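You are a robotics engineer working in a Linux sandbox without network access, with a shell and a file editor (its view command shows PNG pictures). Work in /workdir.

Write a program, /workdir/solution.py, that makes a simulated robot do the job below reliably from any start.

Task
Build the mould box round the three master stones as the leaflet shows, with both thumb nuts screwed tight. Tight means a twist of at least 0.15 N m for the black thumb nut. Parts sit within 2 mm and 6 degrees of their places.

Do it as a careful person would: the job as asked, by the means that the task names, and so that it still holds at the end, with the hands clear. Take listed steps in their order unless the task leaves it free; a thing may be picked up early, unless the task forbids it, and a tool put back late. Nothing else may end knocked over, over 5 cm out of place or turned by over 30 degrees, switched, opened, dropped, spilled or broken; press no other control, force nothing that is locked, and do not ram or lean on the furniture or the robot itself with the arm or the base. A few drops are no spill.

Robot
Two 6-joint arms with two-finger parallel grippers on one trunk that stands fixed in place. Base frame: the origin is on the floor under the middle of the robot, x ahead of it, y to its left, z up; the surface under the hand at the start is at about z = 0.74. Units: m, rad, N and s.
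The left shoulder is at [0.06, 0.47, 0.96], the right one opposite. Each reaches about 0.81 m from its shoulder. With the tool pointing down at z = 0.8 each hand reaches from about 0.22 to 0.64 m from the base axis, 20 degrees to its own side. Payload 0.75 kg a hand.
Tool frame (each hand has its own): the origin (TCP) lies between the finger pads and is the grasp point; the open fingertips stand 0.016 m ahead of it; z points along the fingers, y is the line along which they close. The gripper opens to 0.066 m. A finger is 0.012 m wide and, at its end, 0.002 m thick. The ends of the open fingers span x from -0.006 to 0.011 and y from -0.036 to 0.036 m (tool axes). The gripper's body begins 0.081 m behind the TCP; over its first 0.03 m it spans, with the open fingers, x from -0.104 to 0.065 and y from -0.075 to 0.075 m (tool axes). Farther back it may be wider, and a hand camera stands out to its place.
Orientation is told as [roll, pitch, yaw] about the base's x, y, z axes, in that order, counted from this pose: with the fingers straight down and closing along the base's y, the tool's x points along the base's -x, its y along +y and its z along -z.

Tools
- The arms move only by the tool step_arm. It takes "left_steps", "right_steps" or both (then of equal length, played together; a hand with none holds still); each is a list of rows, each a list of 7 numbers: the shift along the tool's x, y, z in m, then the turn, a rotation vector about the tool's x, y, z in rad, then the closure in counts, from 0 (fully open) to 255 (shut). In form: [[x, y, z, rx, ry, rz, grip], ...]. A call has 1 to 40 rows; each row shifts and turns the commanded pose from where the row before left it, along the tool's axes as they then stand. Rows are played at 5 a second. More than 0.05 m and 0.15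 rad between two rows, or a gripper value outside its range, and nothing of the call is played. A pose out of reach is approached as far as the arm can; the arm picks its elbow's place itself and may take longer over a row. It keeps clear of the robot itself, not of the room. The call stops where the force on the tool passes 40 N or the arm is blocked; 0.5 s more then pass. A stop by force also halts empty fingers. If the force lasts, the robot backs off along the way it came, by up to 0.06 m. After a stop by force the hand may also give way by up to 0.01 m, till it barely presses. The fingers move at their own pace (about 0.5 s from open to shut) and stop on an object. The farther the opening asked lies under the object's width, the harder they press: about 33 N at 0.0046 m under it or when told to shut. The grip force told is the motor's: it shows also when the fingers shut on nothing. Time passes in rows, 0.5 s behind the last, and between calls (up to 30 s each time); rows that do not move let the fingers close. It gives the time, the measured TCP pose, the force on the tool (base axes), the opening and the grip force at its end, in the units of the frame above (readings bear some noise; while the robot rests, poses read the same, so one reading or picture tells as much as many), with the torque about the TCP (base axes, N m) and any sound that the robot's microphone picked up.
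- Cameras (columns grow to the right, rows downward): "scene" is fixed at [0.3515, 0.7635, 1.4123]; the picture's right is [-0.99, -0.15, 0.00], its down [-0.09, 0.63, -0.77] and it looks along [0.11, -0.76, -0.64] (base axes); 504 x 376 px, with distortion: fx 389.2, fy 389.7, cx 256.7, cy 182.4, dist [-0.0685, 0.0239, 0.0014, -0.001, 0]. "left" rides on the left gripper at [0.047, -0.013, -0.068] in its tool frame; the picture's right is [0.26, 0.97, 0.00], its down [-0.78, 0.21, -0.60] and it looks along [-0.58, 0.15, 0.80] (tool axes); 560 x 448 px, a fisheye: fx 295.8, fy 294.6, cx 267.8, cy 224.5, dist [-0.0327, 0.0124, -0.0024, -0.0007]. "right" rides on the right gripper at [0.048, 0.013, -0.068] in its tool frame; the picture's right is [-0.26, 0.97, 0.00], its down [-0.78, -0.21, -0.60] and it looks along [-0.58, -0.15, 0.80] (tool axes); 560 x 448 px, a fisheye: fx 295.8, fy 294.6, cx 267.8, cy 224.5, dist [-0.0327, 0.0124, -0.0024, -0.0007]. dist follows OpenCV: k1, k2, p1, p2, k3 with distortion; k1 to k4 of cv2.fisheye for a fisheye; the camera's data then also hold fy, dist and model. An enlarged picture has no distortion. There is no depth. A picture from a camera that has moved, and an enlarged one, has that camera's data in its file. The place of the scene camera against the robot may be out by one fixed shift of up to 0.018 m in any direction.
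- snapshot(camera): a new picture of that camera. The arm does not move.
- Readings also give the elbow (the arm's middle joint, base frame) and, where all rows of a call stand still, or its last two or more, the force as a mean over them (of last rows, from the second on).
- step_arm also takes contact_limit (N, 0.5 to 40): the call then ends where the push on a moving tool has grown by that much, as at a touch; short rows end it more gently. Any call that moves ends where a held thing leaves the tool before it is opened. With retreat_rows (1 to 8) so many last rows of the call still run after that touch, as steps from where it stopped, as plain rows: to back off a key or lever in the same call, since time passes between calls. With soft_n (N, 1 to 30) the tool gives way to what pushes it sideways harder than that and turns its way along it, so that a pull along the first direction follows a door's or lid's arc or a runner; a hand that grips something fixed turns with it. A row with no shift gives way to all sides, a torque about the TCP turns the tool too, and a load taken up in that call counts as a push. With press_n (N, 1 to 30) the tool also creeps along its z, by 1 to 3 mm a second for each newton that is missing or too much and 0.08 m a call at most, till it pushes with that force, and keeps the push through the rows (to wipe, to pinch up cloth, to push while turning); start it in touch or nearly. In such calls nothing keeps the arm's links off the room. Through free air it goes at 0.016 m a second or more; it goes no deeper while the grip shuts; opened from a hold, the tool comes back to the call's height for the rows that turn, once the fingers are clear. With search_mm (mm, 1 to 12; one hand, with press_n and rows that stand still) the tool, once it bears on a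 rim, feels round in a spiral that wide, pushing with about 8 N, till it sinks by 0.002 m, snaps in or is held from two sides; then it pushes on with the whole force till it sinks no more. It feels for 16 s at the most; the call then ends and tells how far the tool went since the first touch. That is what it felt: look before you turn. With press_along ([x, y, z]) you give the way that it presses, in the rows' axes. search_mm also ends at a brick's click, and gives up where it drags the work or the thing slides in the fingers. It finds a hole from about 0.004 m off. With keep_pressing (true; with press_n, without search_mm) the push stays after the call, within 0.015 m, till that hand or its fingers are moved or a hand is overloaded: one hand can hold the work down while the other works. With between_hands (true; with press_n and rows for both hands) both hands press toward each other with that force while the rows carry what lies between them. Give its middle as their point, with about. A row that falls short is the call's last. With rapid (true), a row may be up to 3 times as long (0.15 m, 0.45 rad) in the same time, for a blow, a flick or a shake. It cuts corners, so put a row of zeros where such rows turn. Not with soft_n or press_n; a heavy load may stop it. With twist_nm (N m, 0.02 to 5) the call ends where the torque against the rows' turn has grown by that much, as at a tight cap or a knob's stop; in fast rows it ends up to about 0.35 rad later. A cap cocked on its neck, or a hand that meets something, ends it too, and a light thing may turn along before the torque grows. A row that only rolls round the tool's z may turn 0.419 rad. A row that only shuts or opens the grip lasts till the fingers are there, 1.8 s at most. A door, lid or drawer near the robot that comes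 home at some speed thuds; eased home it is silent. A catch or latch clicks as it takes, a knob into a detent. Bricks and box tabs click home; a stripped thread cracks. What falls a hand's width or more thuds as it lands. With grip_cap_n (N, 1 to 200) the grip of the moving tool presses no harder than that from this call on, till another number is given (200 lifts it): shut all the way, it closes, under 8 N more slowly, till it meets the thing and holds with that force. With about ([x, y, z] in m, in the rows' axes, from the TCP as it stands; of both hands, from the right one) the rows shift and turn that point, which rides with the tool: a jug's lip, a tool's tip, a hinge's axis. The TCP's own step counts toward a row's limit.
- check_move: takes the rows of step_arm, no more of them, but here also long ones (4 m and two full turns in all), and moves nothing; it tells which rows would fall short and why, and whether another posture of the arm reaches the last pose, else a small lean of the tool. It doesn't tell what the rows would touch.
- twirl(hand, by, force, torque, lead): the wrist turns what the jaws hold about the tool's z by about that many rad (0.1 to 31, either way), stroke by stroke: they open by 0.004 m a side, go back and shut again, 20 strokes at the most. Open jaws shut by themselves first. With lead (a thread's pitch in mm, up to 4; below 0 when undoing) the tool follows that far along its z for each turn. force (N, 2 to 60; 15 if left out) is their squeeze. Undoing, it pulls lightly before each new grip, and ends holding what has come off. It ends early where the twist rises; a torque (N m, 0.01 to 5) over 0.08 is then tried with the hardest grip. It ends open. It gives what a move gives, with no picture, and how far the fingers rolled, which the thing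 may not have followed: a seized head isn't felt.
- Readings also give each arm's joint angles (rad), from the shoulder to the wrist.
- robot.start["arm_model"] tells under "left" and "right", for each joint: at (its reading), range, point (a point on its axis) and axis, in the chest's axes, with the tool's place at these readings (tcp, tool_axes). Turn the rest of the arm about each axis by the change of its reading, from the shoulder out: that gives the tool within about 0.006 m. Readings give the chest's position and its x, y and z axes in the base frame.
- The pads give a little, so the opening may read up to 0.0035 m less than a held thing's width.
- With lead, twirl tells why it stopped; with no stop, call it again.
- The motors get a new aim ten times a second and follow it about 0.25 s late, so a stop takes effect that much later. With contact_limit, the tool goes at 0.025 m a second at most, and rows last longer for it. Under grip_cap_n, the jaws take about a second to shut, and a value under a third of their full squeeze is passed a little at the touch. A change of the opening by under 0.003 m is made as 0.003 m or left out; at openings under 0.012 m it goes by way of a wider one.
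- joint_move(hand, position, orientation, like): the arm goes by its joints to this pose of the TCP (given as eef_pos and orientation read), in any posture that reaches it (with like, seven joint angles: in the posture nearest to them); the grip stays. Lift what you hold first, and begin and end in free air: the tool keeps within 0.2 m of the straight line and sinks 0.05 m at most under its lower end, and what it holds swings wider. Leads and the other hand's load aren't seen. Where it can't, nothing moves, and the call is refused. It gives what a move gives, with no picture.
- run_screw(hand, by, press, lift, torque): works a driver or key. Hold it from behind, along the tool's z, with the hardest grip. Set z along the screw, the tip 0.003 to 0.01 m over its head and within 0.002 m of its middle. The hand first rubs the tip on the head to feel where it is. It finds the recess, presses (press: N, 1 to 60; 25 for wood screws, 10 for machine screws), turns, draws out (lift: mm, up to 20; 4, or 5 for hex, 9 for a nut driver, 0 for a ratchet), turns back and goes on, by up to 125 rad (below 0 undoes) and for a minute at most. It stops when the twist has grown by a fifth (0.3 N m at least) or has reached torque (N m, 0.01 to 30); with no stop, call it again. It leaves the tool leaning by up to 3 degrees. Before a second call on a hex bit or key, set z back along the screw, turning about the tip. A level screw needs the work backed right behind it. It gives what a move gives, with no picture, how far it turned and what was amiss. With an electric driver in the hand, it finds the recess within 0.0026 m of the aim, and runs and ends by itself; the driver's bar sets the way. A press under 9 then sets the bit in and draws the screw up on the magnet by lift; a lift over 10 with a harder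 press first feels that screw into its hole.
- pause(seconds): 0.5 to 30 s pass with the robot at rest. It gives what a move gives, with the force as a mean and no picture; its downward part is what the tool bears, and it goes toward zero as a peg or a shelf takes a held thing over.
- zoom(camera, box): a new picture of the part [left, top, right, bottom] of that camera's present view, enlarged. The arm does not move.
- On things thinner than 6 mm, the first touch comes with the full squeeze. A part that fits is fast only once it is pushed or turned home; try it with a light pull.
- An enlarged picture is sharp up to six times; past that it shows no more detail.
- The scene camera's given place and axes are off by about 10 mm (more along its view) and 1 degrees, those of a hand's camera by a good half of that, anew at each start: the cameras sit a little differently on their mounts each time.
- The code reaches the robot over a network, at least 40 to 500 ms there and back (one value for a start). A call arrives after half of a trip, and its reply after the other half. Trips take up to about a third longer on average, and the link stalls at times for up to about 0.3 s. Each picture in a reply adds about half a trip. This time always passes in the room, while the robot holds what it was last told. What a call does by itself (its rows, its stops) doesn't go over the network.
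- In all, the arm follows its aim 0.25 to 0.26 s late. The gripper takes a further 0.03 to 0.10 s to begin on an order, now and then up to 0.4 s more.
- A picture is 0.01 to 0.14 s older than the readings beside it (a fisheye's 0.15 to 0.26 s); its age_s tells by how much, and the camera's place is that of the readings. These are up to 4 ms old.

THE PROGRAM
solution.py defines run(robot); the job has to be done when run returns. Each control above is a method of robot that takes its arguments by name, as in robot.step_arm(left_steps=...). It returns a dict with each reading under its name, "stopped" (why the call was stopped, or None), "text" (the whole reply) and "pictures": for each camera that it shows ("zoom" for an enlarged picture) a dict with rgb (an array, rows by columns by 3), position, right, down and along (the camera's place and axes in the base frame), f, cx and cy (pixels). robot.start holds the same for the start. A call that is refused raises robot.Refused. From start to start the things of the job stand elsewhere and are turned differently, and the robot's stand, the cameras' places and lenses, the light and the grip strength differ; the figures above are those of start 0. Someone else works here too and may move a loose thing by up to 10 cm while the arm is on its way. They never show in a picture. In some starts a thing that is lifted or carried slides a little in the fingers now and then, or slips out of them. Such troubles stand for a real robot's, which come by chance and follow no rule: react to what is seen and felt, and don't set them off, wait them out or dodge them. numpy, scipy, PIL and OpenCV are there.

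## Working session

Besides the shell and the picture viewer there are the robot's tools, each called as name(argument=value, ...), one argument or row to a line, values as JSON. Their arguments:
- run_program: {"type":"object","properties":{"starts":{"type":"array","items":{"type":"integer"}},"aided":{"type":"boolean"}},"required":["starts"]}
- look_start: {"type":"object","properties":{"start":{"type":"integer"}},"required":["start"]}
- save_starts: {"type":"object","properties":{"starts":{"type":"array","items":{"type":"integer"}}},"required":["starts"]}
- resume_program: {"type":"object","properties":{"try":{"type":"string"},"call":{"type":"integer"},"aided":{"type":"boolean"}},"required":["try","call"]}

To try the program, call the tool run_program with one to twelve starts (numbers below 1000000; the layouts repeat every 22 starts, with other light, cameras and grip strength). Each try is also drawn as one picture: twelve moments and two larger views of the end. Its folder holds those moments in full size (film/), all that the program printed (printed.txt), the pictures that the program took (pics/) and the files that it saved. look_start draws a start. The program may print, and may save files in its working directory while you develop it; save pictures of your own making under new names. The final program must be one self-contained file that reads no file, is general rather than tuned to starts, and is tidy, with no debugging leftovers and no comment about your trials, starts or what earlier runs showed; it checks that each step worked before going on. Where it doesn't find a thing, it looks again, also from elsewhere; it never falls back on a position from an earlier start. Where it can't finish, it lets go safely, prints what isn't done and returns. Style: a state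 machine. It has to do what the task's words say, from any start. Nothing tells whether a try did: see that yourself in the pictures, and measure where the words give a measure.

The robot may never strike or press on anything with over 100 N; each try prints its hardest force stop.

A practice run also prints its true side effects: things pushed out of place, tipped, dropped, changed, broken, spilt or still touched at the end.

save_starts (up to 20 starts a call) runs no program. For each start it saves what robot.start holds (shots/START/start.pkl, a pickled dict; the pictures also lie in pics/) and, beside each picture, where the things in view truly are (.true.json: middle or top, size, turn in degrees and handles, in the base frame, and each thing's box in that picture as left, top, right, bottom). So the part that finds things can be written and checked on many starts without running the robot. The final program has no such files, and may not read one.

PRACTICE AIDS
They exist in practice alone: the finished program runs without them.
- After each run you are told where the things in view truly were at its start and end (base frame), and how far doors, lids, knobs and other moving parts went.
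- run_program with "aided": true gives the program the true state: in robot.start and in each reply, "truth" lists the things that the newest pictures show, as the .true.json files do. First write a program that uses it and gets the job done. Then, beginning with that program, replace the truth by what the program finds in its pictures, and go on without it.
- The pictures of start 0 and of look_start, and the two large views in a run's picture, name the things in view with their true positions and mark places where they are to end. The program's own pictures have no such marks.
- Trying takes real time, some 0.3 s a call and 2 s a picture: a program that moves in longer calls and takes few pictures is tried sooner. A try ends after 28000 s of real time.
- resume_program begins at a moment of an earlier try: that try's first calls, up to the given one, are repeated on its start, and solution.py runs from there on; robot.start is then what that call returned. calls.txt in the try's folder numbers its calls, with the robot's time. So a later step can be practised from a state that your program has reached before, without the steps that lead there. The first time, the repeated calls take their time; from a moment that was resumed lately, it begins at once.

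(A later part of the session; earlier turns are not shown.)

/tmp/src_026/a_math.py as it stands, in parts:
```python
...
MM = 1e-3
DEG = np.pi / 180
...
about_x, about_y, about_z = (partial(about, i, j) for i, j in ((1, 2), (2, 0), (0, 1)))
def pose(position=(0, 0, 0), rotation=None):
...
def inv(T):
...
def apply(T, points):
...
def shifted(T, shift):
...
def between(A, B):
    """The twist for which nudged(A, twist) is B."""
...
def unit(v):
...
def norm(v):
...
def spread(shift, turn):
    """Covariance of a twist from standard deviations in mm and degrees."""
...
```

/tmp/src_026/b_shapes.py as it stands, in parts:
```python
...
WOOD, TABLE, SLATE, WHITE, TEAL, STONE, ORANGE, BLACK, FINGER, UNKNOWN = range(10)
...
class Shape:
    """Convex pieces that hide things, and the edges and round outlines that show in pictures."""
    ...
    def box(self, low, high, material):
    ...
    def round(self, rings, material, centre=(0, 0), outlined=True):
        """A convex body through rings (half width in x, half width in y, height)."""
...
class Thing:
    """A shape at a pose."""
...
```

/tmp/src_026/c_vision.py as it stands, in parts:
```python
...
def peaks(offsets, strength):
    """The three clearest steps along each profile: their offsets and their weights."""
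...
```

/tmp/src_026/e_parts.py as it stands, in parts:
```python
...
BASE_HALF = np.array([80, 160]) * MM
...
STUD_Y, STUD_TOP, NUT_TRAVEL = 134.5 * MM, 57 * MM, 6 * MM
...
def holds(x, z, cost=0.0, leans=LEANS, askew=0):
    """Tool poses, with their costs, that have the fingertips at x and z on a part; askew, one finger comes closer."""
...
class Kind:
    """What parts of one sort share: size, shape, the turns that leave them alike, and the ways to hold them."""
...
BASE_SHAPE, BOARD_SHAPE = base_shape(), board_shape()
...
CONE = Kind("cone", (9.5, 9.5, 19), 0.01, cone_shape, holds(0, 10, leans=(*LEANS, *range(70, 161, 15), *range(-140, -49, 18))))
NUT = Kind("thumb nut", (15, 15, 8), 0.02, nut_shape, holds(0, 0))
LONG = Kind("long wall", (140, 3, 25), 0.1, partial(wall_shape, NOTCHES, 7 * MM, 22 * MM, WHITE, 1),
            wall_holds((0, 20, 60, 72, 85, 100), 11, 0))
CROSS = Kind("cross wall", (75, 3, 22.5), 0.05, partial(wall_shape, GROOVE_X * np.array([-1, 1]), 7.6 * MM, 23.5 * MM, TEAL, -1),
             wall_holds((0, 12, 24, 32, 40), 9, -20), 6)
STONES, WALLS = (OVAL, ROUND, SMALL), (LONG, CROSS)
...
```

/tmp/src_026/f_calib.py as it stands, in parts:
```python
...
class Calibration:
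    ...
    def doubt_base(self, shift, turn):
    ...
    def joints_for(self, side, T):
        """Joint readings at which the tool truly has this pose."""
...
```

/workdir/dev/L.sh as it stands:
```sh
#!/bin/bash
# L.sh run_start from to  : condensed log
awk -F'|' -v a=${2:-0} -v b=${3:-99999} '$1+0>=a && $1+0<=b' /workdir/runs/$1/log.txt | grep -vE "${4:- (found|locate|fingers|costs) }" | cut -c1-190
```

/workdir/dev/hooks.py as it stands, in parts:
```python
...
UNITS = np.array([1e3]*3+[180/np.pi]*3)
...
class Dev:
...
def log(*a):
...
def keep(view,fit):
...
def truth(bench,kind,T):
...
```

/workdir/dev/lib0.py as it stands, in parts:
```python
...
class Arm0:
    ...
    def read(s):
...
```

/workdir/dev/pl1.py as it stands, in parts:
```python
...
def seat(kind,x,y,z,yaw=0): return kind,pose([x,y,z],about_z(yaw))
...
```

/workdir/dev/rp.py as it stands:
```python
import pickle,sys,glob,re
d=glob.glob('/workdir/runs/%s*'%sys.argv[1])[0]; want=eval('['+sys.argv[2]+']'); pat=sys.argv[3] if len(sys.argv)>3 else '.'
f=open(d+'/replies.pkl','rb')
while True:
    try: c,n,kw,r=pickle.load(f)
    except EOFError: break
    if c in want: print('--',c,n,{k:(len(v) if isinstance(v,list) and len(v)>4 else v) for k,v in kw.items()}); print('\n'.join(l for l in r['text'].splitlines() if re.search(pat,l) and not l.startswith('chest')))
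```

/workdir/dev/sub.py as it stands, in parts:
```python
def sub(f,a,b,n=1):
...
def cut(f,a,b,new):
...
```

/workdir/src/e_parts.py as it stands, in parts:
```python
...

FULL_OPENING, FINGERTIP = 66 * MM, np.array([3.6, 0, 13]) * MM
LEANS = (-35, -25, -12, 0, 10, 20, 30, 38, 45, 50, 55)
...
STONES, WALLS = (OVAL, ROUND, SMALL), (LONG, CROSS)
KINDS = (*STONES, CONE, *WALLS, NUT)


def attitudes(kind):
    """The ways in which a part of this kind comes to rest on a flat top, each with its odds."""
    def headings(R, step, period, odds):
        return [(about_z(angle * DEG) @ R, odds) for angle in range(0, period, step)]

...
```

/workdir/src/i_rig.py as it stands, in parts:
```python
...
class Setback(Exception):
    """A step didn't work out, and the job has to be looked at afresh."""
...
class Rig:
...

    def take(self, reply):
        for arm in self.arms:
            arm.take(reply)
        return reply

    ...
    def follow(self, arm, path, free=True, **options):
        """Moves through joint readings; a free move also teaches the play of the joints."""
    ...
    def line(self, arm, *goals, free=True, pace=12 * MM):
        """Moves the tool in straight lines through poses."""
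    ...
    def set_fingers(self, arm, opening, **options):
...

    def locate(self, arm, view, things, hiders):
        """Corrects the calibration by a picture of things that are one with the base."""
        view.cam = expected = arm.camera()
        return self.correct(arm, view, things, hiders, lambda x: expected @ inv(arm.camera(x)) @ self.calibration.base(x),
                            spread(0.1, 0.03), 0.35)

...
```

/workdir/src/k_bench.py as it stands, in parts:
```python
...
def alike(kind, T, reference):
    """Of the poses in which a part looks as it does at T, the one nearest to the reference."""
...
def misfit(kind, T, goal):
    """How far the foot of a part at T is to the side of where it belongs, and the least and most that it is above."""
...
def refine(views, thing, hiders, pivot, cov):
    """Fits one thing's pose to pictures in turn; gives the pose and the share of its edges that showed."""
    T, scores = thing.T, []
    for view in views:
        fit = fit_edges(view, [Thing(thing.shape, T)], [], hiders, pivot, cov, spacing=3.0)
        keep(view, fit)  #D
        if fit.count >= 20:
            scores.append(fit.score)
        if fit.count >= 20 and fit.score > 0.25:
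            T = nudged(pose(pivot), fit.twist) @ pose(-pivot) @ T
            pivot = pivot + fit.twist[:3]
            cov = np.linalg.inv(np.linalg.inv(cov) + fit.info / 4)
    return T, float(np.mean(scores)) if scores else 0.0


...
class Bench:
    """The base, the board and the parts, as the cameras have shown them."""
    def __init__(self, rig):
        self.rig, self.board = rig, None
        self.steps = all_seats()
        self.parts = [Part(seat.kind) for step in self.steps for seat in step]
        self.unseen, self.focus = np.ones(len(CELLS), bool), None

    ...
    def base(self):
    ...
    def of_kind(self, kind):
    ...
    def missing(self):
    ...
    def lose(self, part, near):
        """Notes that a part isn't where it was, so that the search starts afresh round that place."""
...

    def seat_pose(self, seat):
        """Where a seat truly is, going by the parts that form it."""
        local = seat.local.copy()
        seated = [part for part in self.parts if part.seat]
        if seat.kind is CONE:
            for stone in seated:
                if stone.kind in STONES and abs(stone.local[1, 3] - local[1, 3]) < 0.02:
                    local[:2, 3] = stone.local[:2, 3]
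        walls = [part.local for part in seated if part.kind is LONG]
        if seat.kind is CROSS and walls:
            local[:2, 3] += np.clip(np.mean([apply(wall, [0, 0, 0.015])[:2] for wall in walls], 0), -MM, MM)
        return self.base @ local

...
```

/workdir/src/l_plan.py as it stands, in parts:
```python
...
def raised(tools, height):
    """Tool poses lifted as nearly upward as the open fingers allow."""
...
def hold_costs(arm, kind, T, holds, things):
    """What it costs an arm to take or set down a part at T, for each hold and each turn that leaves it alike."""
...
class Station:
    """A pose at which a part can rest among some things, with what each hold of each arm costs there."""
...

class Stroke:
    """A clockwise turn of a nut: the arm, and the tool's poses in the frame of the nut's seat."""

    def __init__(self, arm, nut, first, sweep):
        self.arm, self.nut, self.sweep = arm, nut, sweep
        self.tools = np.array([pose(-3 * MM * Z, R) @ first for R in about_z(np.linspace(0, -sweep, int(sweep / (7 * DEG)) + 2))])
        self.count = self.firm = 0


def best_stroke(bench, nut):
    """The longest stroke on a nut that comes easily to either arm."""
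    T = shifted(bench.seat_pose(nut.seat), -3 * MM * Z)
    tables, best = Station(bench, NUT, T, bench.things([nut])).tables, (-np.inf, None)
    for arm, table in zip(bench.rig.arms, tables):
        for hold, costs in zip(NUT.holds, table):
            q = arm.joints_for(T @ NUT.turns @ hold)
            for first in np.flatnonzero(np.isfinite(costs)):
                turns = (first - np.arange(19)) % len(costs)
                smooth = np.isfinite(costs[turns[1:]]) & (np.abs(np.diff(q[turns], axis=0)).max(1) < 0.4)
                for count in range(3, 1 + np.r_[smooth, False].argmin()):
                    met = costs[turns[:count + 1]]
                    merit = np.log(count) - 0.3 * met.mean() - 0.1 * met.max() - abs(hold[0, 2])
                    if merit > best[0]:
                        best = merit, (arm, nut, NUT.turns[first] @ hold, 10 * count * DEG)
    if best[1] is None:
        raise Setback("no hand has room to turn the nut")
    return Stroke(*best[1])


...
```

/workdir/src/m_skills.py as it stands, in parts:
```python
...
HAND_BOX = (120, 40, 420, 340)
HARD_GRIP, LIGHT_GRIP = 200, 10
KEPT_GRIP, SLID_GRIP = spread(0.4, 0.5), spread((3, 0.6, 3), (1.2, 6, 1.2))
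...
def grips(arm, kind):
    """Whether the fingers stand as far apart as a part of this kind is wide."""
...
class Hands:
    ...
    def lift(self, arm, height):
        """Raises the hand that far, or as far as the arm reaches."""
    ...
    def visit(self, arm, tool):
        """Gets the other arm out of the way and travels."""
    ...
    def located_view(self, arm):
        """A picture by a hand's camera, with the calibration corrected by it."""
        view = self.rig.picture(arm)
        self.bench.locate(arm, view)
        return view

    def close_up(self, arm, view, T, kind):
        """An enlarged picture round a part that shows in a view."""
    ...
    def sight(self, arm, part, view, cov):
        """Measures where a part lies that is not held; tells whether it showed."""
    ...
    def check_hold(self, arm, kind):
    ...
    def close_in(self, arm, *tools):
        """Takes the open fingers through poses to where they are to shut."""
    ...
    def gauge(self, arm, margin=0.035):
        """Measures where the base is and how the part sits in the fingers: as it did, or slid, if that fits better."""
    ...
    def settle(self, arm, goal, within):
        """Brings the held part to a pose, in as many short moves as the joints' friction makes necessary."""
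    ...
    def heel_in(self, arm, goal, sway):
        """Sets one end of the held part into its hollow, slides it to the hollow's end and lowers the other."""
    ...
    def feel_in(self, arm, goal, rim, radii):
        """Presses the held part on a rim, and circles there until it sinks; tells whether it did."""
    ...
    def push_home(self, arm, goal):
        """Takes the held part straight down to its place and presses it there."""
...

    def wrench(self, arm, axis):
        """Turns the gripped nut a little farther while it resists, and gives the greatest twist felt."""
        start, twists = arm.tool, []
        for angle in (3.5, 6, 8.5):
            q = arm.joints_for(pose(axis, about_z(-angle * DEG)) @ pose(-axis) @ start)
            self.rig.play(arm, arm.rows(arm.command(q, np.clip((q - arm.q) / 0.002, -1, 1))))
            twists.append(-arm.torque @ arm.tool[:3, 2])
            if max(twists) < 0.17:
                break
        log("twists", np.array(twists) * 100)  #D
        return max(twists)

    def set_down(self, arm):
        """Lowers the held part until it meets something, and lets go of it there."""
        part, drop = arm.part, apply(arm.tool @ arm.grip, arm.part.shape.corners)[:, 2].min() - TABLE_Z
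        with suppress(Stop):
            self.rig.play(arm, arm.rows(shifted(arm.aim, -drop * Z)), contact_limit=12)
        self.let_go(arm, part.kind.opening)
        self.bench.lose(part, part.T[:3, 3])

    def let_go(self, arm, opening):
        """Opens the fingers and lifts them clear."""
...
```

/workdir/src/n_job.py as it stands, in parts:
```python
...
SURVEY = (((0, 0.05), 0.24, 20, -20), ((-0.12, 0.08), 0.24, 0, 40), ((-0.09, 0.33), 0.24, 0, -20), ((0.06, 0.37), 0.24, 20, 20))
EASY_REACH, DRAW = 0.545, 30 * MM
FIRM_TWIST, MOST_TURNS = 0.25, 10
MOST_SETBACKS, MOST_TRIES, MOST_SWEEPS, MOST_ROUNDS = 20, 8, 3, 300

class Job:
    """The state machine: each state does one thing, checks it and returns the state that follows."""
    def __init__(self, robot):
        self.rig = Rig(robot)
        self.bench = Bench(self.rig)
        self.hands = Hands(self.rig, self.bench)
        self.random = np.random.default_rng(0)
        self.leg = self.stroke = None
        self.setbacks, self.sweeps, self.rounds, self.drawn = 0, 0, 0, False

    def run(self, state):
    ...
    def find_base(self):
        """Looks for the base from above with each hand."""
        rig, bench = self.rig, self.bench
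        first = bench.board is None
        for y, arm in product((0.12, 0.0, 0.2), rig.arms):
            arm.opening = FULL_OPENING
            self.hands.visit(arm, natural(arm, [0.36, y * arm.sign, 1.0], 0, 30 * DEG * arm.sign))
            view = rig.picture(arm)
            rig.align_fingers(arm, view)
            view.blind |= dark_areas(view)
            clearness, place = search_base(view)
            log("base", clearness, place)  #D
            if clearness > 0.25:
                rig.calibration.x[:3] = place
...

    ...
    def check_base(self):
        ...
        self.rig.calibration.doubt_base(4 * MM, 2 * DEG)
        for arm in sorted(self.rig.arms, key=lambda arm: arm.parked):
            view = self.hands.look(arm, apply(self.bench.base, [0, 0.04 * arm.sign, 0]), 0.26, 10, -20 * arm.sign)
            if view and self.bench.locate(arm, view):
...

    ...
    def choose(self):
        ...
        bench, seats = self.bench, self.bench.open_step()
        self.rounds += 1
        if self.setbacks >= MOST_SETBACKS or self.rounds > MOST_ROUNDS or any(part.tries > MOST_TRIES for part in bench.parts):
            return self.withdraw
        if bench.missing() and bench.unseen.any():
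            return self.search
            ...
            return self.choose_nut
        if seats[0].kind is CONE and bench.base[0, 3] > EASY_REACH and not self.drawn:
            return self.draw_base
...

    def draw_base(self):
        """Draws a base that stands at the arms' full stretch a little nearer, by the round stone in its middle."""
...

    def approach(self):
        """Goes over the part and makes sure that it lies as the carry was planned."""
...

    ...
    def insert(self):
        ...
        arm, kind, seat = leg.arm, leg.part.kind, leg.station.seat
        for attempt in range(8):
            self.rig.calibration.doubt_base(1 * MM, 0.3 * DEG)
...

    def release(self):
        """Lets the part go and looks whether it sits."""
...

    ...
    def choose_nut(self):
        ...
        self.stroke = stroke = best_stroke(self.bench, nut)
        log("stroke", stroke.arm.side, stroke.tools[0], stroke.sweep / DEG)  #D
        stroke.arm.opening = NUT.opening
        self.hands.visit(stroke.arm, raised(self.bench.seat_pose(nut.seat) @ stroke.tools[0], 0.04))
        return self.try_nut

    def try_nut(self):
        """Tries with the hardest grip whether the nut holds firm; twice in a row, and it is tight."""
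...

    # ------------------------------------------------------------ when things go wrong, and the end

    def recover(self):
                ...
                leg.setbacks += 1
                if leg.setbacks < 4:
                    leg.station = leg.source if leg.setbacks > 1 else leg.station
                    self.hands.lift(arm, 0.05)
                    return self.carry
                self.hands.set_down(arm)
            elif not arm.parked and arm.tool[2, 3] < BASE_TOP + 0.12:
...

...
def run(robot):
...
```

```bash
cd /workdir; cat src/j_space.py; cat dev/load.py; dev/L.sh 027_start18 308 345 'locate|fingers|found|settle' | cut -c1-170 | head -40; python dev/ov.py 027_start18 268 274 >/dev/null; python dev/rp.py 027_start18 271,279 'right_(force|eef|joint|orient|elbow)'
```

```text
# ---------------------------------------------------------------- room to move


def finger_balls():
    """Balls (x, y, z, radius) that fill the finger on the +y side, its tip's pad on the plane y = 0."""
    profile = np.array([[-70, -21, 21, 5.5, 27], [-55, -27, 29, 5.5, 26], [-35, -21, 20, 5, 23],
                        [-20, -14, 18.6, 3.5, 16.5], [0, -6.6, 12.7, 1.5, 7.5], [16, -1.3, 8.5, 0, 2.4]])
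    balls = []
    for z in (14.7, 11, 6, 0, -7, -15, -24, -34, -45, -56, -68):
        low, high, inner, outer = (np.interp(z, profile[:, 0], column) for column in profile[:, 1:].T)
        radius = (outer - inner) / 2
        balls += [(x, inner + radius, z, radius) for x in np.linspace(low + radius, high - radius, 3)]
    return np.array(balls) * MM


FINGER_BALLS = finger_balls()
BODY_BALLS = np.array([(x, y, -93, 18) for x in (-22, 4) for y in (-60, -36, -12, 12, 36, 60)]
                      + [(48, y, -86, 19) for y in (-14, 0, 14)] + [(25, 0, -105, 22)]
                      + [(x, y, -117, 22) for x in (-55, -95) for y in (-20, 20)]
                      + [(0, 0, z, 40) for z in (-135, -165, -200)]) * MM


def hand_balls(opening):
    finger = FINGER_BALLS + [0, opening / 2, 0, 0]
    return np.vstack([finger, finger * [1, -1, 1, 1], BODY_BALLS])


def load_balls(kind, grip):
    """Small balls along the outside of a part that sits at `grip` in the tool's frame."""
    a, b, h = kind.half
    if kind in WALLS:
        points = np.vstack([polyline([[-a, 0, z], [a, 0, z]], pitch=10 * MM)[0] for z in (b - h, h - b)])
    else:
        points = np.vstack([ring(a - 3 * MM, b - 3 * MM, z, 12) for z in (3 * MM - h, h - 3 * MM)])
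    return np.c_[apply(grip, points), np.full(len(points), 3 * MM)]


def carry(tools, balls):
    """The balls as they lie for each of the tool poses."""
    centres = balls[:, :3] @ np.swapaxes(tools[..., :3, :3], -1, -2) + tools[..., None, :3, 3]
    return np.concatenate([centres, np.broadcast_to(balls[:, 3:], centres.shape[:-1] + (1,))], -1)


def gaps(balls, things, far=0.02):
    """How far each ball is from the table and the things, up to `far`."""
    flat = balls.reshape(-1, 4)
    gap = np.minimum(flat[:, 2] - flat[:, 3] - TABLE_Z, far)
    low, high = (flat[:, :3] + sign * (flat[:, 3:] + far) for sign in (-1, 1))
    for thing in things:
        corners = apply(thing.T, thing.shape.corners)
        near = np.flatnonzero(low[:, 2] < corners[:, 2].max())
        near = near[(low[near] < corners.max(0)).all(1) & (high[near] > corners.min(0)).all(1)]
        if len(near):
            local, radius = apply(inv(thing.T), flat[near, :3]), flat[near, 3]
            for solid in thing.shape.solids:
                close = np.flatnonzero((np.abs(local - solid.middle) - solid.half).max(1) < radius + far)
                gap[near[close]] = np.minimum(gap[near[close]], solid.distance(local[close]) - radius[close])
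    return gap.reshape(balls.shape[:-1])


def limb_balls(link, q, opening):
    """Balls that fill a whole arm and its hand."""
    T, joints, _ = link.frames(q)
    bones = np.vstack([np.linspace(joints[1], joints[2], 5), np.linspace(joints[2], joints[4], 6)])
    return np.vstack([np.c_[bones, np.full(len(bones), 0.045)], carry(T, hand_balls(opening))])


def ball_gap(some, others):
    distance = np.linalg.norm(some[:, None, :3] - others[:, :3], axis=2)
    return float((distance - some[:, 3:] - others[:, 3]).min())
import sys,pickle,glob,time; sys.path.insert(0,'/workdir/dev')
for _f in sorted(glob.glob('/workdir/src/[a-y]_*.py')): exec(compile(open(_f).read(),_f,'exec'))
exec(compile(open('/workdir/dev/hooks.py').read(),'/workdir/dev/hooks.py','exec')); Dev.on=False
np.set_printoptions(linewidth=200,suppress=True,precision=3)
def draw(view,edges=None,support=None,scale=1,im=None):
    if im is None:
        im=np.clip(view.rgb,0,255).astype(np.uint8).copy()
        if scale!=1: im=cv2.resize(im,None,fx=scale,fy=scale,interpolation=cv2.INTER_CUBIC)
    if edges is not None and edges.count:
        for i,p in enumerate(edges.pixels):
            s=1 if support is None else support[i]
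            c=(0,255,0) if s>0.4 else (255,255,0) if s>0.15 else (255,0,0)
            cv2.circle(im,tuple(int(round(16*((v+.5)*scale-.5))) for v in p),12,c,-1,cv2.LINE_AA,4)
    return im
def tile(ims,cols,f='/workdir/pics/m1.png',scale=1,labels=None):
    H=max(i.shape[0] for i in ims);W=max(i.shape[1] for i in ims)
    out=np.zeros(((len(ims)+cols-1)//cols*H,min(cols,len(ims))*W,3),np.uint8)
    for k,i in enumerate(ims):
        out[k//cols*H:k//cols*H+i.shape[0],k%cols*W:k%cols*W+i.shape[1]]=i
        if labels: cv2.putText(out,str(labels[k]),(k%cols*W+4,k//cols*H+18),0,0.55,(255,0,255),2)
    if scale!=1: out=cv2.resize(out,None,fx=scale,fy=scale,interpolation=cv2.INTER_AREA)
    cv2.imwrite(f,out[...,::-1])
308|536   feel 2.20 [3.0 16.2 16.2]
308|536 SETBACK the cone doesn't go in
308|536 == recover real 878
309|539 == carry real 881
312|551 == insert real 893
314|551 gauge [1.2 0.1 -3.2 0.4 7.0 -0.4] 0.55
314|551    TRUE [-4.0 -1.1 45.0] est-true [-1.1 1.7 0.7] foot/top [24.0 66.0] tilt 10 base [546.0 -139.0] -91.00 est [542.8 -142.4] -1.12
314|551 INSERT 0 [8.3 27.2 27.2] [-6.0 0.2 27.0 2.7 6.8 -0.1]
320|557 gauge [-0.4 0.1 -1.0 0.1 5.5 -0.1] 0.56
320|557    TRUE [2.0 0.0 35.0] est-true [-1.9 1.8 1.8] foot/top [15.0 55.0] tilt 3 base [546.0 -139.0] -91.00 est [542.5 -142.3] -1.21
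320|557 INSERT 1 [3.2 18.2 18.2] [-0.8 1.2 18.1 2.7 4.8 0.3]
325|564   feel 0 [1.4 16.8 16.8]
326|568   feel 1.20 [1.4 16.7 16.7]
327|571   feel 2.20 [2.4 16.2 16.2]
329|571 gauge [0.3 -0.3 -0.9 0.4 7.7 -1.2] 0.42
329|571    TRUE [2.1 -3.0 35.0] est-true [-0.7 1.6 0.4] foot/top [14.0 55.0] tilt 6 base [546.0 -139.0] -91.00 est [542.4 -142.4] -1.21
329|571 INSERT 2 [2.2 16.9 16.9] [0.4 -1.9 16.7 2.7 6.9 0.0]
334|579   feel 0 [0.8 15.9 15.9]
335|583   feel 1.20 [1.4 15.9 15.9]
336|586   feel 2.20 [1.7 9.8 9.8]
337|588   home [0.5 -0.6 -0.6]
339|588 gauge [0.0 0.0 0.0 -0.0 0.0 -0.0] 0.12
339|588    TRUE [1.0 0.0 18.0] est-true [-0.6 0.9 0.6] foot/top [-1.0 38.0] tilt 1 base [546.0 -139.0] -91.00 est [542.3 -142.3] -1.37
339|588 INSERT 3 [0.6 -0.1 -0.1] [-0.5 0.3 -0.1 -0.2 0.1 0.1]
339|588 == release real 1009
343|593 sight cone [-2.0 1.3 1.6 1.2 1.7 -0.1] 0.67
343|593    TRUE [1.0 0.0 18.0] est-true [-2.1 1.8 2.3] foot/top [-1.0 37.0] tilt 0 base [546.0 -139.0] -91.00 est [542.6 -142.5] -1.30
343|593 VERIFY cone of the round stone [3.1 1.6 1.6] 2.12
343|593 == choose real 1018
343|593 costs cone [[0.0 1000.0 3.8] [4.3 4.0 3.8] [1000.0 1000.0 1000.0]]
343|593 == approach real 1026
343|593 leg right cone <541.5 -140.7 784.3 tilt2/-36 yaw29> to cone of the small stone <1.3 0.0 23.4 tilt170/0 yaw180> 3.83
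-- 271 step_arm {'right_steps': 6}
right_eef_pos: [0.5447, -0.1435, 0.8229]
right_orientation: [-0.04, -0.712, 1.234]
right_force: [-4.0, -2.2, 4.6]
right_joint angles: [0.443, 0.698, 0.0, 1.504, 0.932, 0.572, -1.491]
right_elbow: [0.2751, -0.3679, 1.1511]
-- 279 step_arm {'right_steps': 6}
right_eef_pos: [0.5445, -0.1442, 0.8227]
right_orientation: [-0.04, -0.724, 1.238]
right_force: [-3.5, -2.4, 5.7]
right_joint angles: [0.438, 0.698, 0.0, 1.513, 0.969, 0.572, -1.529]
right_elbow: [0.276, -0.3689, 1.152]
```

View /workdir/pics/m1.png

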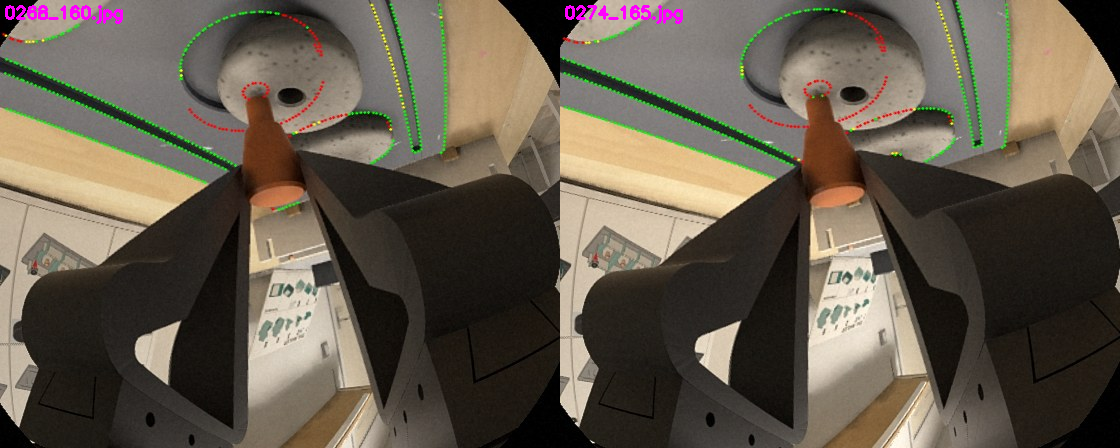

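```bash
cd /workdir; dev/L.sh 027_start17 412 520 'fingers|found|settle|locate fit\(n[0-9]* s0.[4-9]' | cut -c1-150 | head -90
```

```text
416|697   feel 0 [0.9 18.3 18.8]
417|700   home [1.0 0.5 1.0]
419|700 gauge [-0.0 0.1 -0.4 -0.1 -0.2 0.0] 0.78
419|700    TRUE [-0.3 -41.0 23.0] est-true [0.5 0.5 0.3] foot/top [0.0 46.0] tilt 0 base [537.0 13.0] -91.00 est [541.0 13.3] -1.24
419|700 INSERT 4 [0.5 0.3 1.4] [0.4 0.0 0.8 -0.0 -0.4 0.1]
419|700 == release real 951
422|703 sight cross wall [0.3 -0.1 0.3 -0.2 -0.2 -0.0] 0.82
422|703    TRUE [-0.3 -41.0 22.0] est-true [0.5 0.4 0.8] foot/top [0.0 45.0] tilt 0 base [537.0 13.0] -91.00 est [541.1 13.4] -1.21
422|703 VERIFY cross wall 3 [0.4 0.1 0.5] 0.24
422|703 == choose real 955
422|703 costs cross wall <3647.9 3641.9 4446.5 tilt90/46 yaw45>
422|703 == approach real 955
422|703 leg left cross wall <540.4 -27.3 786.8 tilt0/131 yaw-1> to cross wall 2 <-18.6 0.0 20.7 tilt135/0 yaw180> 8.53
427|721 sight cross wall [-0.1 -0.0 -0.1 0.1 0.0 -0.3] 0.72
427|721    TRUE [-0.3 -41.0 22.0] est-true [0.4 0.3 0.7] foot/top [0.0 45.0] tilt 0 base [537.0 13.0] -91.00 est [541.1 13.6] -1.27
427|721 == grasp real 966
429|725 close in [-0.3 2.9 -4.5 0.2 0.4 0.2]
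430|726 width 5.10
432|728 == carry real 975
434|733 witness <548.5 -81.6 927.4 tilt130/88 yaw-92>
436|740 == insert real 987
438|740 gauge [1.1 0.7 -1.3 -0.3 -0.0 0.2] 0.78
438|740    TRUE [-0.5 43.0 85.0] est-true [0.7 -0.2 0.6] foot/top [62.0 108.0] tilt 0 base [537.0 16.0] -92.00 est [541.0 15.9] -1.45
438|740 INSERT 0 [2.2 63.0 63.2] [0.3 1.2 63.1 0.7 -0.1 0.5]
442|744 gauge [0.0 -0.1 0.1 -0.0 -0.1 0.1] 0.80
442|744    TRUE [0.6 41.0 70.0] est-true [1.0 0.1 0.7] foot/top [48.0 93.0] tilt 1 base [537.0 16.0] -92.00 est [540.8 16.4] -1.49
442|744 INSERT 1 [1.7 48.1 48.4] [1.6 -0.5 48.2 0.3 -0.1 0.0]
445|749   feel 0 [1.0 42.7 42.8]
446|753   feel 1.20 [1.6 38.5 39.1]
448|753 gauge [-0.3 -0.0 -0.5 0.0 0.0 -0.0] 0.80
448|753    TRUE [-0.5 42.0 61.0] est-true [0.2 0.1 1.0] foot/top [39.0 84.0] tilt 1 base [537.0 16.0] -92.00 est [540.8 16.4] -1.47
448|753 INSERT 2 [0.9 39.1 39.9] [-0.2 0.6 39.5 0.4 0.3 0.1]
454|760 gauge [0.1 -0.0 0.3 -0.0 0.1 0.0] 0.78
454|760    TRUE [1.6 41.1 47.0] est-true [0.1 0.1 0.6] foot/top [24.0 70.0] tilt 1 base [537.0 16.0] -92.00 est [541.0 16.5] -1.53
454|760 INSERT 3 [1.9 25.1 25.1] [1.8 -0.4 25.1 -0.0 0.0 0.2]
459|768   feel 0 [1.5 23.3 24.7]
460|771   feel 1.20 [1.7 22.0 22.8]
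461|775   feel 2.20 [0.9 21.4 21.9]
463|775 locate fit(n238 s0.36 [-0.7 0.4 -0.3 0.0 0.0 0.0]) [542.1 15.8 -24.5]
463|775 gauge [0.1 -0.2 0.7 0.2 -1.4 -0.1] 0.73
463|775    TRUE [0.6 41.0 44.0] est-true [-1.0 0.5 0.1] foot/top [19.0 68.0] tilt 2 base [537.0 16.0] -92.00 est [542.1 15.8] -1.41
463|775 INSERT 4 [0.6 19.4 23.7] [-0.3 0.0 21.6 -0.3 -1.7 -0.3]
467|782   feel 0 [1.0 22.7 23.5]
468|785   feel 1.20 [1.2 22.6 23.4]
469|789   feel 2.20 [1.8 21.9 22.7]
470|789 locate fit(n460 s0.30 [-0.6 1.2 0.6 -0.1 -0.0 -0.2] REJECTED) [542.1 15.8 -24.5]
471|789 gauge [-0.2 0.0 0.5 -0.0 -0.7 0.0] 0.76
471|789    TRUE [3.6 40.2 44.0] est-true [-0.1 0.8 0.7] foot/top [21.0 68.0] tilt 1 base [537.0 16.0] -92.00 est [542.0 16.1] -1.44
471|789 INSERT 5 [4.1 21.0 23.4] [3.6 -0.8 22.2 0.0 -0.9 0.2]
475|796   feel 0 [0.3 21.9 22.2]
476|799   feel 1.20 [0.6 21.7 22.2]
477|803   feel 2.20 [1.3 21.6 22.1]
478|803 locate fit(n475 s0.28 [-0.4 0.6 0.6 -0.2 -0.1 -0.1] REJECTED) [542.0 16.1 -25.2]
479|803 gauge [-0.1 -0.0 -0.0 0.0 0.6 -0.0] 0.75
479|803    TRUE [0.6 40.0 44.0] est-true [-0.0 0.5 0.6] foot/top [21.0 68.0] tilt 1 base [538.0 16.0] -92.00 est [543.0 15.9] -1.34
479|803 INSERT 6 [1.3 21.5 22.7] [0.7 -1.1 22.1 -0.1 0.5 -0.1]
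484|811   feel 0 [0.3 22.5 22.6]
485|814   feel 1.20 [1.2 22.0 22.9]
486|818   feel 2.20 [1.1 22.2 22.3]
487|818 locate fit(n484 s0.28 [-1.2 0.8 0.3 -0.1 -0.1 -0.2] REJECTED) [543.0 15.9 -23.3]
488|818 gauge [0.1 0.0 -0.4 -0.1 -0.5 0.1] 0.77
488|818    TRUE [2.6 41.1 45.0] est-true [0.2 0.7 -0.0] foot/top [22.0 68.0] tilt 1 base [538.0 16.0] -92.00 est [542.2 15.9] -1.51
488|818 INSERT 7 [3.0 22.0 22.9] [2.8 0.2 22.5 0.2 -0.4 0.1]
491|824   feel 0 [0.6 22.3 22.6]
492|827   feel 1.20 [2.1 22.3 22.6]
493|831   feel 2.20 [1.2 17.4 18.2]
494|833   home [0.7 0.1 0.2]
494|833 SETBACK the cross wall doesn't go in
494|833 == recover real 1291
495|836 == carry real 1299
499|845 witness <549.0 -81.5 928.6 tilt130/88 yaw-92>
501|852 == insert real 1316
503|852 gauge [-0.2 0.3 -0.9 -0.1 -0.1 0.1] 0.77
503|852    TRUE [0.6 41.0 88.0] est-true [-0.7 -0.0 0.2] foot/top [65.0 111.0] tilt 1 base [538.0 15.0] -92.00 est [542.5 16.4] -1.68
503|852 INSERT 0 [0.6 65.2 66.1] [-0.0 -0.5 65.7 -0.0 -0.4 -0.0]
509|859 gauge [0.2 -0.1 -0.0 -0.1 0.2 0.1] 0.80
509|859    TRUE [1.5 42.1 70.0] est-true [-0.2 -1.0 0.2] foot/top [47.0 92.0] tilt 1 base [538.0 15.0] -92.00 est [542.2 16.4] -1.72
509|859 INSERT 1 [1.6 47.7 47.8] [1.4 -0.6 47.7 0.0 0.1 0.1]
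513|865   feel 0 [0.9 41.5 42.1]
515|865 gauge [-0.4 -0.0 -0.1 0.1 -0.1 -0.0] 0.82
515|865    TRUE [0.5 42.0 64.0] est-true [-0.2 -0.5 0.4] foot/top [41.0 86.0] tilt 1 base [538.0 15.0] -92.00 est [542.6 16.6] -1.77
515|865 INSERT 2 [0.5 41.7 42.1] [0.5 -0.0 41.9 0.2 0.1 -0.1]
```

```bash
cd /workdir; grep -h "locate.*REJECTED" runs/02[67]_*/log.txt | sed -E 's/.*fit\(n([0-9]+) s([0-9.]+).*/\1 \2/' | awk '$1>=100' | sort -k2,2n | awk '{printf "%s/%s ",$1,$2}'; echo; grep -h "locate fit" runs/02[67]_*/log.txt | grep -v REJ | sed -E 's/.*fit\(n([0-9]+) s([0-9.]+).*/\1 \2/' | awk '{b=int($2*10); h[b]++} END{for(i=0;i<10;i++) printf "%d:%d ",i,h[i]}'; cp -r src /tmp/src_027; cat dev/sub.py; sed -n 1,105p src/b_shapes.py | grep -n "def \|class "
```

```text
528/0.03 686/0.12 538/0.22 817/0.23 340/0.24 889/0.24 854/0.27 475/0.28 484/0.28 359/0.30 460/0.30 506/0.33 389/0.34 844/0.34 191/0.35 
0:0 1:0 2:0 3:57 4:988 5:4511 6:12802 7:4448 8:225 9:0 def sub(f,a,b,n=1):
    p='/workdir/'+f; s=open(p).read(); assert s.count(a)>=1,(f,a); assert n==0 or s.count(a)==n,(f,a,s.count(a)); open(p,'w').write(s.replace(a,b))
def cut(f,a,b,new):
    p='/workdir/'+f; s=open(p).read(); i=s.index(a); j=s.index(b,i) if b else len(s); open(p,'w').write(s[:i]+new+s[j:])
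13:def polyline(corners, closed=False, pitch=1.0 * MM):
25:def ring(a, b, z, count=48, centre=(0, 0)):
30:def box_corners(low, high):
34:class Solid:
37:    def __init__(self, corners, material, rounded=False):
44:    def distance(self, points):
54:class Shape:
57:    def __init__(self):
62:    def corners(self):
66:    def filling(self):
75:    def box(self, low, high, material):
78:    def line(self, corners, closed=False, hollow=0):
85:    def block(self, low, high, material):
93:    def round(self, rings, material, centre=(0, 0), outlined=True):
100:class Thing:
103:    def __init__(self, shape, T):
```

```bash
cd /workdir; cat > /tmp/e1.py <<'EOF'
exec(open('/workdir/dev/sub.py').read())
# ---- rim grip
sub('src/e_parts.py','''FULL_OPENING, FINGERTIP =''','''def rim_shape(half):
    shape = Shape()
    shape.box(-half, half, SLATE)
    return shape


FULL_OPENING, FINGERTIP =''')
sub('src/e_parts.py','''KINDS = (*STONES, CONE, *WALLS, NUT)
''','''KINDS = (*STONES, CONE, *WALLS, NUT)

# The strip between the base's near edge and its near groove, by which the base can be drawn along.
RIM = Kind("base's rim", (70, 10.1, 2.5), 0, rim_shape,
           [hold for x in (0, 30, -30, 60, -60) for hold in holds(x, 0.8, (x / 40) ** 2, (-12, 0, 12))], 2.2)
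RIM_PLACE = pose([RIM.half[1] - BASE_HALF[0], 0, -RIM.half[2]], about_z(np.pi / 2))
''')
cut('src/n_job.py','    def draw_base(self):','    def approach(self):','''    def draw_due(self):
        """What is left of the way by which a base that stands at the arms' full stretch is to come nearer."""
        first = self.bench.board[:3, 3]
        toward = (np.mean([arm.link.shoulder for arm in self.rig.arms], 0) - first) * [1, 1, 0]
        return (first + DRAW * unit(toward) - self.bench.base[:3, 3]) * (first[0] > EASY_REACH and self.draws < 3)

    def draw_base(self):
        """Draws the base nearer by its rim."""
        bench, hands, shift = self.bench, self.hands, self.draw_due() * [1, 1, 0]
        self.draws += 1
        rim, things = bench.base @ RIM_PLACE, [thing for thing in bench.things() if thing.shape is not BASE_SHAPE]
        cost = sum(Station(bench, RIM, T, things).tables for T in (rim, shifted(rim, shift))) + RIM.hold_costs[:, None]
        if not np.isfinite(cost.min()):
            return self.choose
        arm, hold, turn = np.unravel_index(cost.argmin(), cost.shape)
        arm, tool = self.rig.arms[arm], RIM_PLACE @ RIM.turns[turn] @ RIM.holds[hold]
        log("draw", arm.side, tool, cost.min(), shift * 1e3)  #D
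        arm.opening = RIM.opening
        hands.visit(arm, raised(bench.base @ tool, 0.045))
        for height in (0.012, 0):
            hands.located_view(arm)
            hands.close_in(arm, *(raised(bench.base @ tool, height + above) for above in (0.009, 0)))
        self.rig.set_fingers(arm, 0, grip_cap_n=HARD_GRIP)
        log("width", arm.width * 1e3)  #D
        hands.check_hold(arm, RIM)
        start = arm.tool
        self.rig.line(arm, shifted(start, shift - MM * Z), free=False, pace=3 * MM)
        log("drawn", between(start, arm.tool) * UNITS, arm.width * 1e3)  #D
        self.rig.calibration.x[:2] += between(start, arm.tool)[:2]
        hands.let_go(arm, RIM.opening)
        return self.check_base

''')
sub('src/n_job.py','''        if seats[0].kind is CONE and bench.base[0, 3] > EASY_REACH and not self.drawn:''','''        if seats[0].kind is CONE and norm(self.draw_due()) > DRAW / 2:''')
sub('src/n_job.py','''self.setbacks, self.sweeps, self.rounds, self.drawn = 0, 0, 0, False''','''self.setbacks = self.sweeps = self.rounds = self.draws = 0''')
sub('src/n_job.py','''EASY_REACH, DRAW = 0.545, 30 * MM
FIRM_TWIST, MOST_TURNS = 0.25, 10''','''EASY_REACH, DRAW = 0.545, 25 * MM
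FIRM_TWIST, AMPLE_TWIST, MOST_TURNS = 0.2, 0.35, 9''')
# ---- nuts
cut('src/n_job.py','        return self.try_nut\n\n    def try_nut','    # ------------------------------------------------------------ when things go wrong','''        return self.turn_nut

    def turn_nut(self):
        """Turns the nut on by a stroke, or until it resists; then it is wrenched in short strokes until it holds firm."""
        stroke, rig, hands = self.stroke, self.rig, self.hands
        arm = stroke.arm
        rig.calibration.doubt_base(1 * MM, 0.3 * DEG)
        hands.located_view(arm)
        truth(self.bench, NUT, stroke.nut.T)  #D
        tools = stroke.poses(self.bench.seat_pose(stroke.nut.seat))
        hands.close_in(arm, tools[0])
        rig.set_fingers(arm, 0, grip_cap_n=HARD_GRIP if stroke.peaks else NUT_GRIP)
        if not grips(arm, NUT):
            return self.check_nut
        done, twist = hands.wrench(arm, tools[1:7], 1, AMPLE_TWIST) if stroke.peaks else hands.wrench(arm, tools[1:], 4, FIRM_TWIST)
        stroke.peaks = stroke.peaks + [twist] if twist > FIRM_TWIST else []
        stroke.turned += done * stroke.step
        if stroke.held_firm() or stroke.turned > MOST_TURNS * 2 * np.pi:
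            return self.check_nut
        rig.set_fingers(arm, NUT.opening)
        rig.follow(arm, arm.joints_for(tools[done - 1::-1]))
        return self.turn_nut

    def check_nut(self):
        """Lets the nut go and looks whether it has come down its stud."""
        arm, nut, bench = self.stroke.arm, self.stroke.nut, self.bench
        self.hands.let_go(arm, NUT.opening)
        self.rig.calibration.doubt_base(1 * MM, 0.3 * DEG)
        view = self.hands.located_view(arm)
        place = bench.seat_pose(nut.seat)
        nut.T, nut.tries = shifted(place, -NUT_TRAVEL / 2 * Z), nut.tries + 2
        shown = self.hands.sight(arm, nut, view, spread((1.5, 1.5, 3), 1))
        log("NUT", self.stroke.turned / 2 / np.pi, np.array(self.stroke.peaks) * 100, shown, between(place, nut.T) * UNITS)  #D
        nut.local = inv(bench.base) @ nut.T
        nut.tight = self.stroke.held_firm() and (nut.T[2, 3] < place[2, 3] - NUT_TRAVEL / 3 or nut.tries > 2)
        if not nut.tight and not shown:
            bench.lose(nut, place[:3, 3])
        return self.choose

''')
sub('src/n_job.py','''FIRM_TWIST, AMPLE_TWIST, MOST_TURNS = 0.2, 0.35, 9
MOST_SETBACKS,''','''MOST_TURNS, MOST_SETBACKS,''')
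sub('src/n_job.py','''MOST_ROUNDS = 20, 8, 3, 300''','''MOST_ROUNDS = 9, 20, 8, 3, 300''')
cut('src/l_plan.py','class Stroke:','def best_stroke','''FIRM_TWIST, AMPLE_TWIST = 0.2, 0.35


class Stroke:
    """A clockwise turn of a nut: the arm, the tool's poses in the frame of the nut's seat, and what repeating it has done."""

    def __init__(self, arm, nut, first, sweep):
        self.arm, self.nut, self.home = arm, nut, nut.T[:3, 3]
        angles, self.step = np.linspace(0, sweep, int(sweep / (7 * DEG)) + 2, retstep=True)
        self.tools = np.array([pose(-3 * MM * Z, R) @ first for R in about_z(-angles)])
        self.turned, self.peaks = 0.0, []

    def poses(self, place):
        """The tool's poses on a nut at its place; they bear down a little, and take back what the base has crept."""
        crept = (place[:3, 3] - self.home) * [1, 1, 0]
        shift = -crept * min(0.4, 1.5 * MM / (norm(crept) + 1e-9)) - MM * Z
        return np.array([shifted(place @ tool, share * shift) for tool, share in zip(self.tools, np.linspace(0, 1, len(self.tools)))])

    def held_firm(self):
        """Whether the nut has withstood an ample twist on a second try, or the fingers have slipped round it again and again."""
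        return len(self.peaks) >= 4 or max(self.peaks[1:], default=0) > AMPLE_TWIST


''')
sub('src/n_job.py','''stroke.tools[0], stroke.sweep / DEG)  #D''','''stroke.tools[0], stroke.step * (len(stroke.tools) - 1) / DEG)  #D''')
cut('src/m_skills.py','    def wrench(self','    def set_down(','''    def wrench(self, arm, tools, stride, limit):
        """Turns the gripped nut through poses, a few at a time, until the twist passes a limit; gives their count and its peak."""
        twists = []
        for first in range(0, len(tools), stride):
            self.rig.follow(arm, arm.joints_for(tools[first:first + stride]), free=False)
            twists.append(-arm.torque @ arm.tool[:3, 2])
            if twists[-1] > limit:
                break
        log("twists", np.array(twists) * 100, arm.width * 1e3)  #D
        return min(len(twists) * stride, len(tools)), max(twists)

''')
sub('src/m_skills.py','HARD_GRIP, LIGHT_GRIP = 200, 10','HARD_GRIP, NUT_GRIP = 200, 20')
# ---- insertion
cut('src/n_job.py','        for attempt in range(8):','    def release(self):','''        for attempt in range(MOST_TRIES + 1):
            self.rig.calibration.doubt_base(1 * MM, 0.3 * DEG)
            hands.gauge(arm, 0.035 if attempt < 2 else 0)
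            goal = alike(kind, bench.seat_pose(seat), leg.goal)
            aside, low, high = misfit(kind, arm.tool @ arm.grip, goal)
            log("INSERT", attempt, np.array([aside, low, high]) * 1e3, between(goal, arm.tool @ arm.grip) * UNITS)  #D
            if high < min(seat.rims[-1] / 2, 4 * MM) + (kind in STONES) * min(attempt, 4) * 0.4 * MM and aside < 6 * MM:
                return self.release
            rim = max((rim for rim in seat.rims if rim < high + 2.5 * MM), default=0)
            if attempt == MOST_TRIES:
                raise Setback(f"the {kind.name} doesn't go in")
            if not rim:
                hands.push_home(arm, goal)
            elif kind is LONG:
                hands.heel_in(arm, goal, 1.5 + 0.5 * (attempt % 4))
                hands.push_home(arm, goal)
            elif kind in STONES:
                hands.heel_in(arm, goal, 1.5 * (attempt > 0))
                if hands.height(arm, goal) < rim - 2.5 * MM or hands.feel_in(arm, goal, rim, (2,)):
                    hands.push_home(arm, goal)
            else:
                hands.settle(arm, shifted(goal, (rim + (2.5 + 0.4 * attempt) * MM) * Z), 0.5 * MM)
                if low > rim + 9 * MM:
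                    continue
                if not hands.feel_in(arm, goal, rim, (0, 1.2, 2.2)):
                    self.rig.line(arm, shifted(goal, (rim + 5.5 * MM) * Z) @ inv(arm.grip))
                elif rim == seat.rims[-1]:
                    hands.push_home(arm, goal)

''')
# ---- base astray, and the stone under a cone
sub('src/k_bench.py','''        self.rig, self.board = rig, None
''','''        self.rig, self.board, self.astray = rig, None, False
''')
sub('src/k_bench.py','''        keep(view, fit)  #D
        if whole_kit:''','''        keep(view, fit)  #D
        self.astray = not fit.taken and (self.astray or fit.count >= 150 and fit.score < 0.23)
        if whole_kit:''')
cut('src/k_bench.py','    def seat_pose(self, seat):','    def locate(self','''    def stones_under(self, seat):
        """The seated stone that a cone's seat is in, if any."""
        return [part for part in self.parts if seat.kind is CONE and part.kind in STONES
                and part.seat and abs(part.local[1, 3] - seat.local[1, 3]) < 0.02]

    def seat_pose(self, seat):
        """Where a seat truly is, going by the parts that form it."""
        local = seat.local.copy()
        for stone in self.stones_under(seat):
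            local[:2, 3] = stone.local[:2, 3]
        walls = [part.local for part in self.of_kind(LONG) if part.seat]
        if seat.kind is CROSS and walls:
            local[:2, 3] += np.clip(np.mean([apply(wall, [0, 0, 0.015])[:2] for wall in walls], 0), -MM, MM)
        return self.base @ local

''')
sub('src/m_skills.py','''        self.bench.locate(arm, view)
        return view''','''        self.bench.locate(arm, view)
        if self.bench.astray:
            raise Setback("the base is not where it was")
        return view''')
sub('src/n_job.py','''        for y, arm in product((0.12, 0.0, 0.2), rig.arms):''','''        for y, arm in product((0.12, 0.0, 0.2), rig.free_arms()):''')
sub('src/n_job.py','''        for arm in sorted(self.rig.arms, key=lambda arm: arm.parked):
            view = self.hands.look''','''        for arm in sorted(self.rig.free_arms(), key=lambda arm: arm.parked):
            view = self.hands.look''')
sub('src/i_rig.py','''    def take(self, reply):''','''    def free_arms(self):
        return [arm for arm in self.arms if not arm.part]

    def take(self, reply):''')
sub('src/n_job.py','''        self.rounds += 1
''','''        self.rounds += 1
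        if self.leg and self.leg.arm.part:
            return self.carry
''')
sub('src/n_job.py','''        if bench.missing() and bench.unseen.any():''','''        if bench.astray:
            return self.check_base
        if bench.missing() and bench.unseen.any():''')
sub('src/n_job.py','''                if leg.setbacks < 4:
                    leg.station = leg.source if leg.setbacks > 1 else leg.station
                    self.hands.lift(arm, 0.05)
                    return self.carry
''','''                if leg.setbacks == 2:
                    for stone in bench.stones_under(leg.station.seat) if leg.station.seat else ():
                        stone.seat, stone.sureness = None, 0.0
                    leg.station = leg.source
                if leg.setbacks < 4:
                    self.hands.lift(arm, 0.05)
                    return self.check_base if bench.astray else self.carry
''')
EOF
python /tmp/e1.py; grep -n "def shifted" -A8 src/a_math.py; grep -n "def about_z" -A6 src/a_math.py; grep -n "def unit" -A4 src/a_math.py; cat src/f_calib.py
```

```text
57:def shifted(T, shift):
58-    return pose(shift) @ T
59-
60-
61-def nudged(T, twist):
62-    """T shifted by twist[:3] and turned about its own origin by twist[3:], in outer axes."""
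63-    moved = shifted(T, twist[:3])
64-    moved[..., :3, :3] = rot(twist[3:]) @ T[..., :3, :3]
65-    return moved
73:def unit(v):
74-    return v / (np.linalg.norm(v, axis=-1, keepdims=True) + 1e-12)
75-
76-
77-def norm(v):

# ---------------------------------------------------------------- where hands and cameras truly are


class Calibration:
    """Kalman filter over the base's place and over what each arm's readings leave out.

    The state holds the base's x, y and yaw, and for each arm the offsets of its joints, the shift of its
    foot, the error of its camera's mount and an error of the tool's pose that fades as the arm moves on.
    """

    JOINTS, FOOT, MOUNT, PASSING, SIZE = slice(0, 6), slice(6, 9), slice(9, 15), slice(15, 21), 21
    PASSING_COV = spread(0.7, 0.15)

    def __init__(self, links):
        self.links = links
        arm = np.r_[np.array([20, 20, 20, 45, 40, 45]) * 1e-3, np.full(3, 3 * MM), np.array([4.5, 3, 6]) * MM,
                    np.full(3, 0.4 * DEG), np.sqrt(np.diag(self.PASSING_COV))]
        self.x = np.zeros(3 + 2 * self.SIZE)
        self.P = np.diag(np.r_[0.05, 0.05, 0.1, arm, arm] ** 2)

    def span(self, side, part=slice(0, SIZE)):
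        first = 3 + self.SIZE * SIDES.index(side)
        return slice(first + part.start, first + part.stop)

    def base(self, x=None):
        x = self.x if x is None else x
        return pose([x[0], x[1], BASE_TOP], about_z(x[2]))

    def doubt_base(self, shift, turn):
        self.P[:3, :3] += np.diag([shift, shift, turn]) ** 2

    def tool(self, side, q, read, x=None):
        """True tool pose for the joint angles and the pose that are read."""
        own = (self.x if x is None else x)[self.span(side)]
        link = self.links[side]
        T = link.forward(q + own[self.JOINTS]) @ inv(link.forward(q)) @ read
        return nudged(shifted(T, own[self.FOOT]), own[self.PASSING])

    def joints_for(self, side, T):
        """Joint readings at which the tool truly has this pose."""
        own = self.x[self.span(side)]
        q = self.links[side].inverse(shifted(nudged(T, -own[self.PASSING]), -own[self.FOOT]))
        return q - own[self.JOINTS]

    def mount(self, side, nominal, x=None):
        return nudged(nominal, (self.x if x is None else x)[self.span(side, self.MOUNT)])

    def moved(self, side, distance):
        """Lets the passing error fade after the tool has gone some distance."""
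        keep, own = np.exp(-distance / 0.15), self.span(side, self.PASSING)
        self.x[own] *= keep
        self.P[own] *= keep
        self.P[:, own] *= keep
        self.P[own, own] += self.PASSING_COV * (1 - keep ** 2)

    def slopes(self, measure, side):
        """Derivatives of measure(state) by the states of the base and of one arm."""
        H, here = np.zeros((6, len(self.x))), measure(self.x)
        for i in np.r_[0:3, self.span(side)]:
            H[:, i] = (measure(self.x + 1e-5 * (np.arange(len(self.x)) == i)) - here) / 1e-5
        return H

    def doubt(self, measure, side):
        H = self.slopes(measure, side)
        return H @ self.P @ H.T

    def update(self, miss, side, info):
        """Takes in that miss(state) should be zero, with this information."""
        prior = self.x
        for _ in range(3):
            H = self.slopes(miss, side)
            gain = self.P @ H.T @ np.linalg.solve(np.eye(6) + info @ H @ self.P @ H.T, info)
            last, self.x = self.x, prior - gain @ (miss(self.x) + H @ (prior - self.x))
            if np.abs(self.x - last).max() < 2e-3:
                break
        self.P = self.P - gain @ H @ self.P
        self.P = (self.P + self.P.T) / 2
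```

```bash
cd /workdir; cat > /tmp/exp2.py <<'EOF'

def experiment(job,state):
    global best_stroke
    bench=job.bench
    walls=[seat for step in bench.steps for seat in step if seat.kind in WALLS or seat.kind is CONE]
    bench.steps=bench.steps[-1:]
    missing=bench.missing
    Bench.missing=lambda s:[p for p in s.parts if p.kind is NUT and p.T is None and all(arm.part is not p for arm in s.rig.arms)]
    plain,things=best_stroke,Bench.things
    def with_walls(bench,nut):
        Bench.things=lambda s,without=():things(s,list(without)+[p for p in s.parts if p.kind in WALLS])+[Thing(w.kind.shape,s.base@w.local) for w in walls]
        try: return plain(bench,nut)
        finally: Bench.things=things
    best_stroke=with_walls
    choose=Job.choose
    def choose2(s):
        if norm(s.draw_due())>DRAW/2: return s.draw_base
        return choose(s)
    choose2.__name__='choose'; Job.choose=choose2
    old=truth
    def truth2(bench,kind,T):
        old(bench,kind,T)
        if kind is NUT and Dev.truth:
            base=[x for x in Dev.truth if 'base' in x['name']]
            if base: log('YAWS',[(x['centre'][2], round(x['yaw']-base[0]['yaw'])%360) for x in Dev.truth if 'nut' in x['name']])
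    globals()['truth']=truth2
    job.run(job.find_base)
EOF
python dev/build.py /tmp/exp2.py
```

```text
(no output)
```

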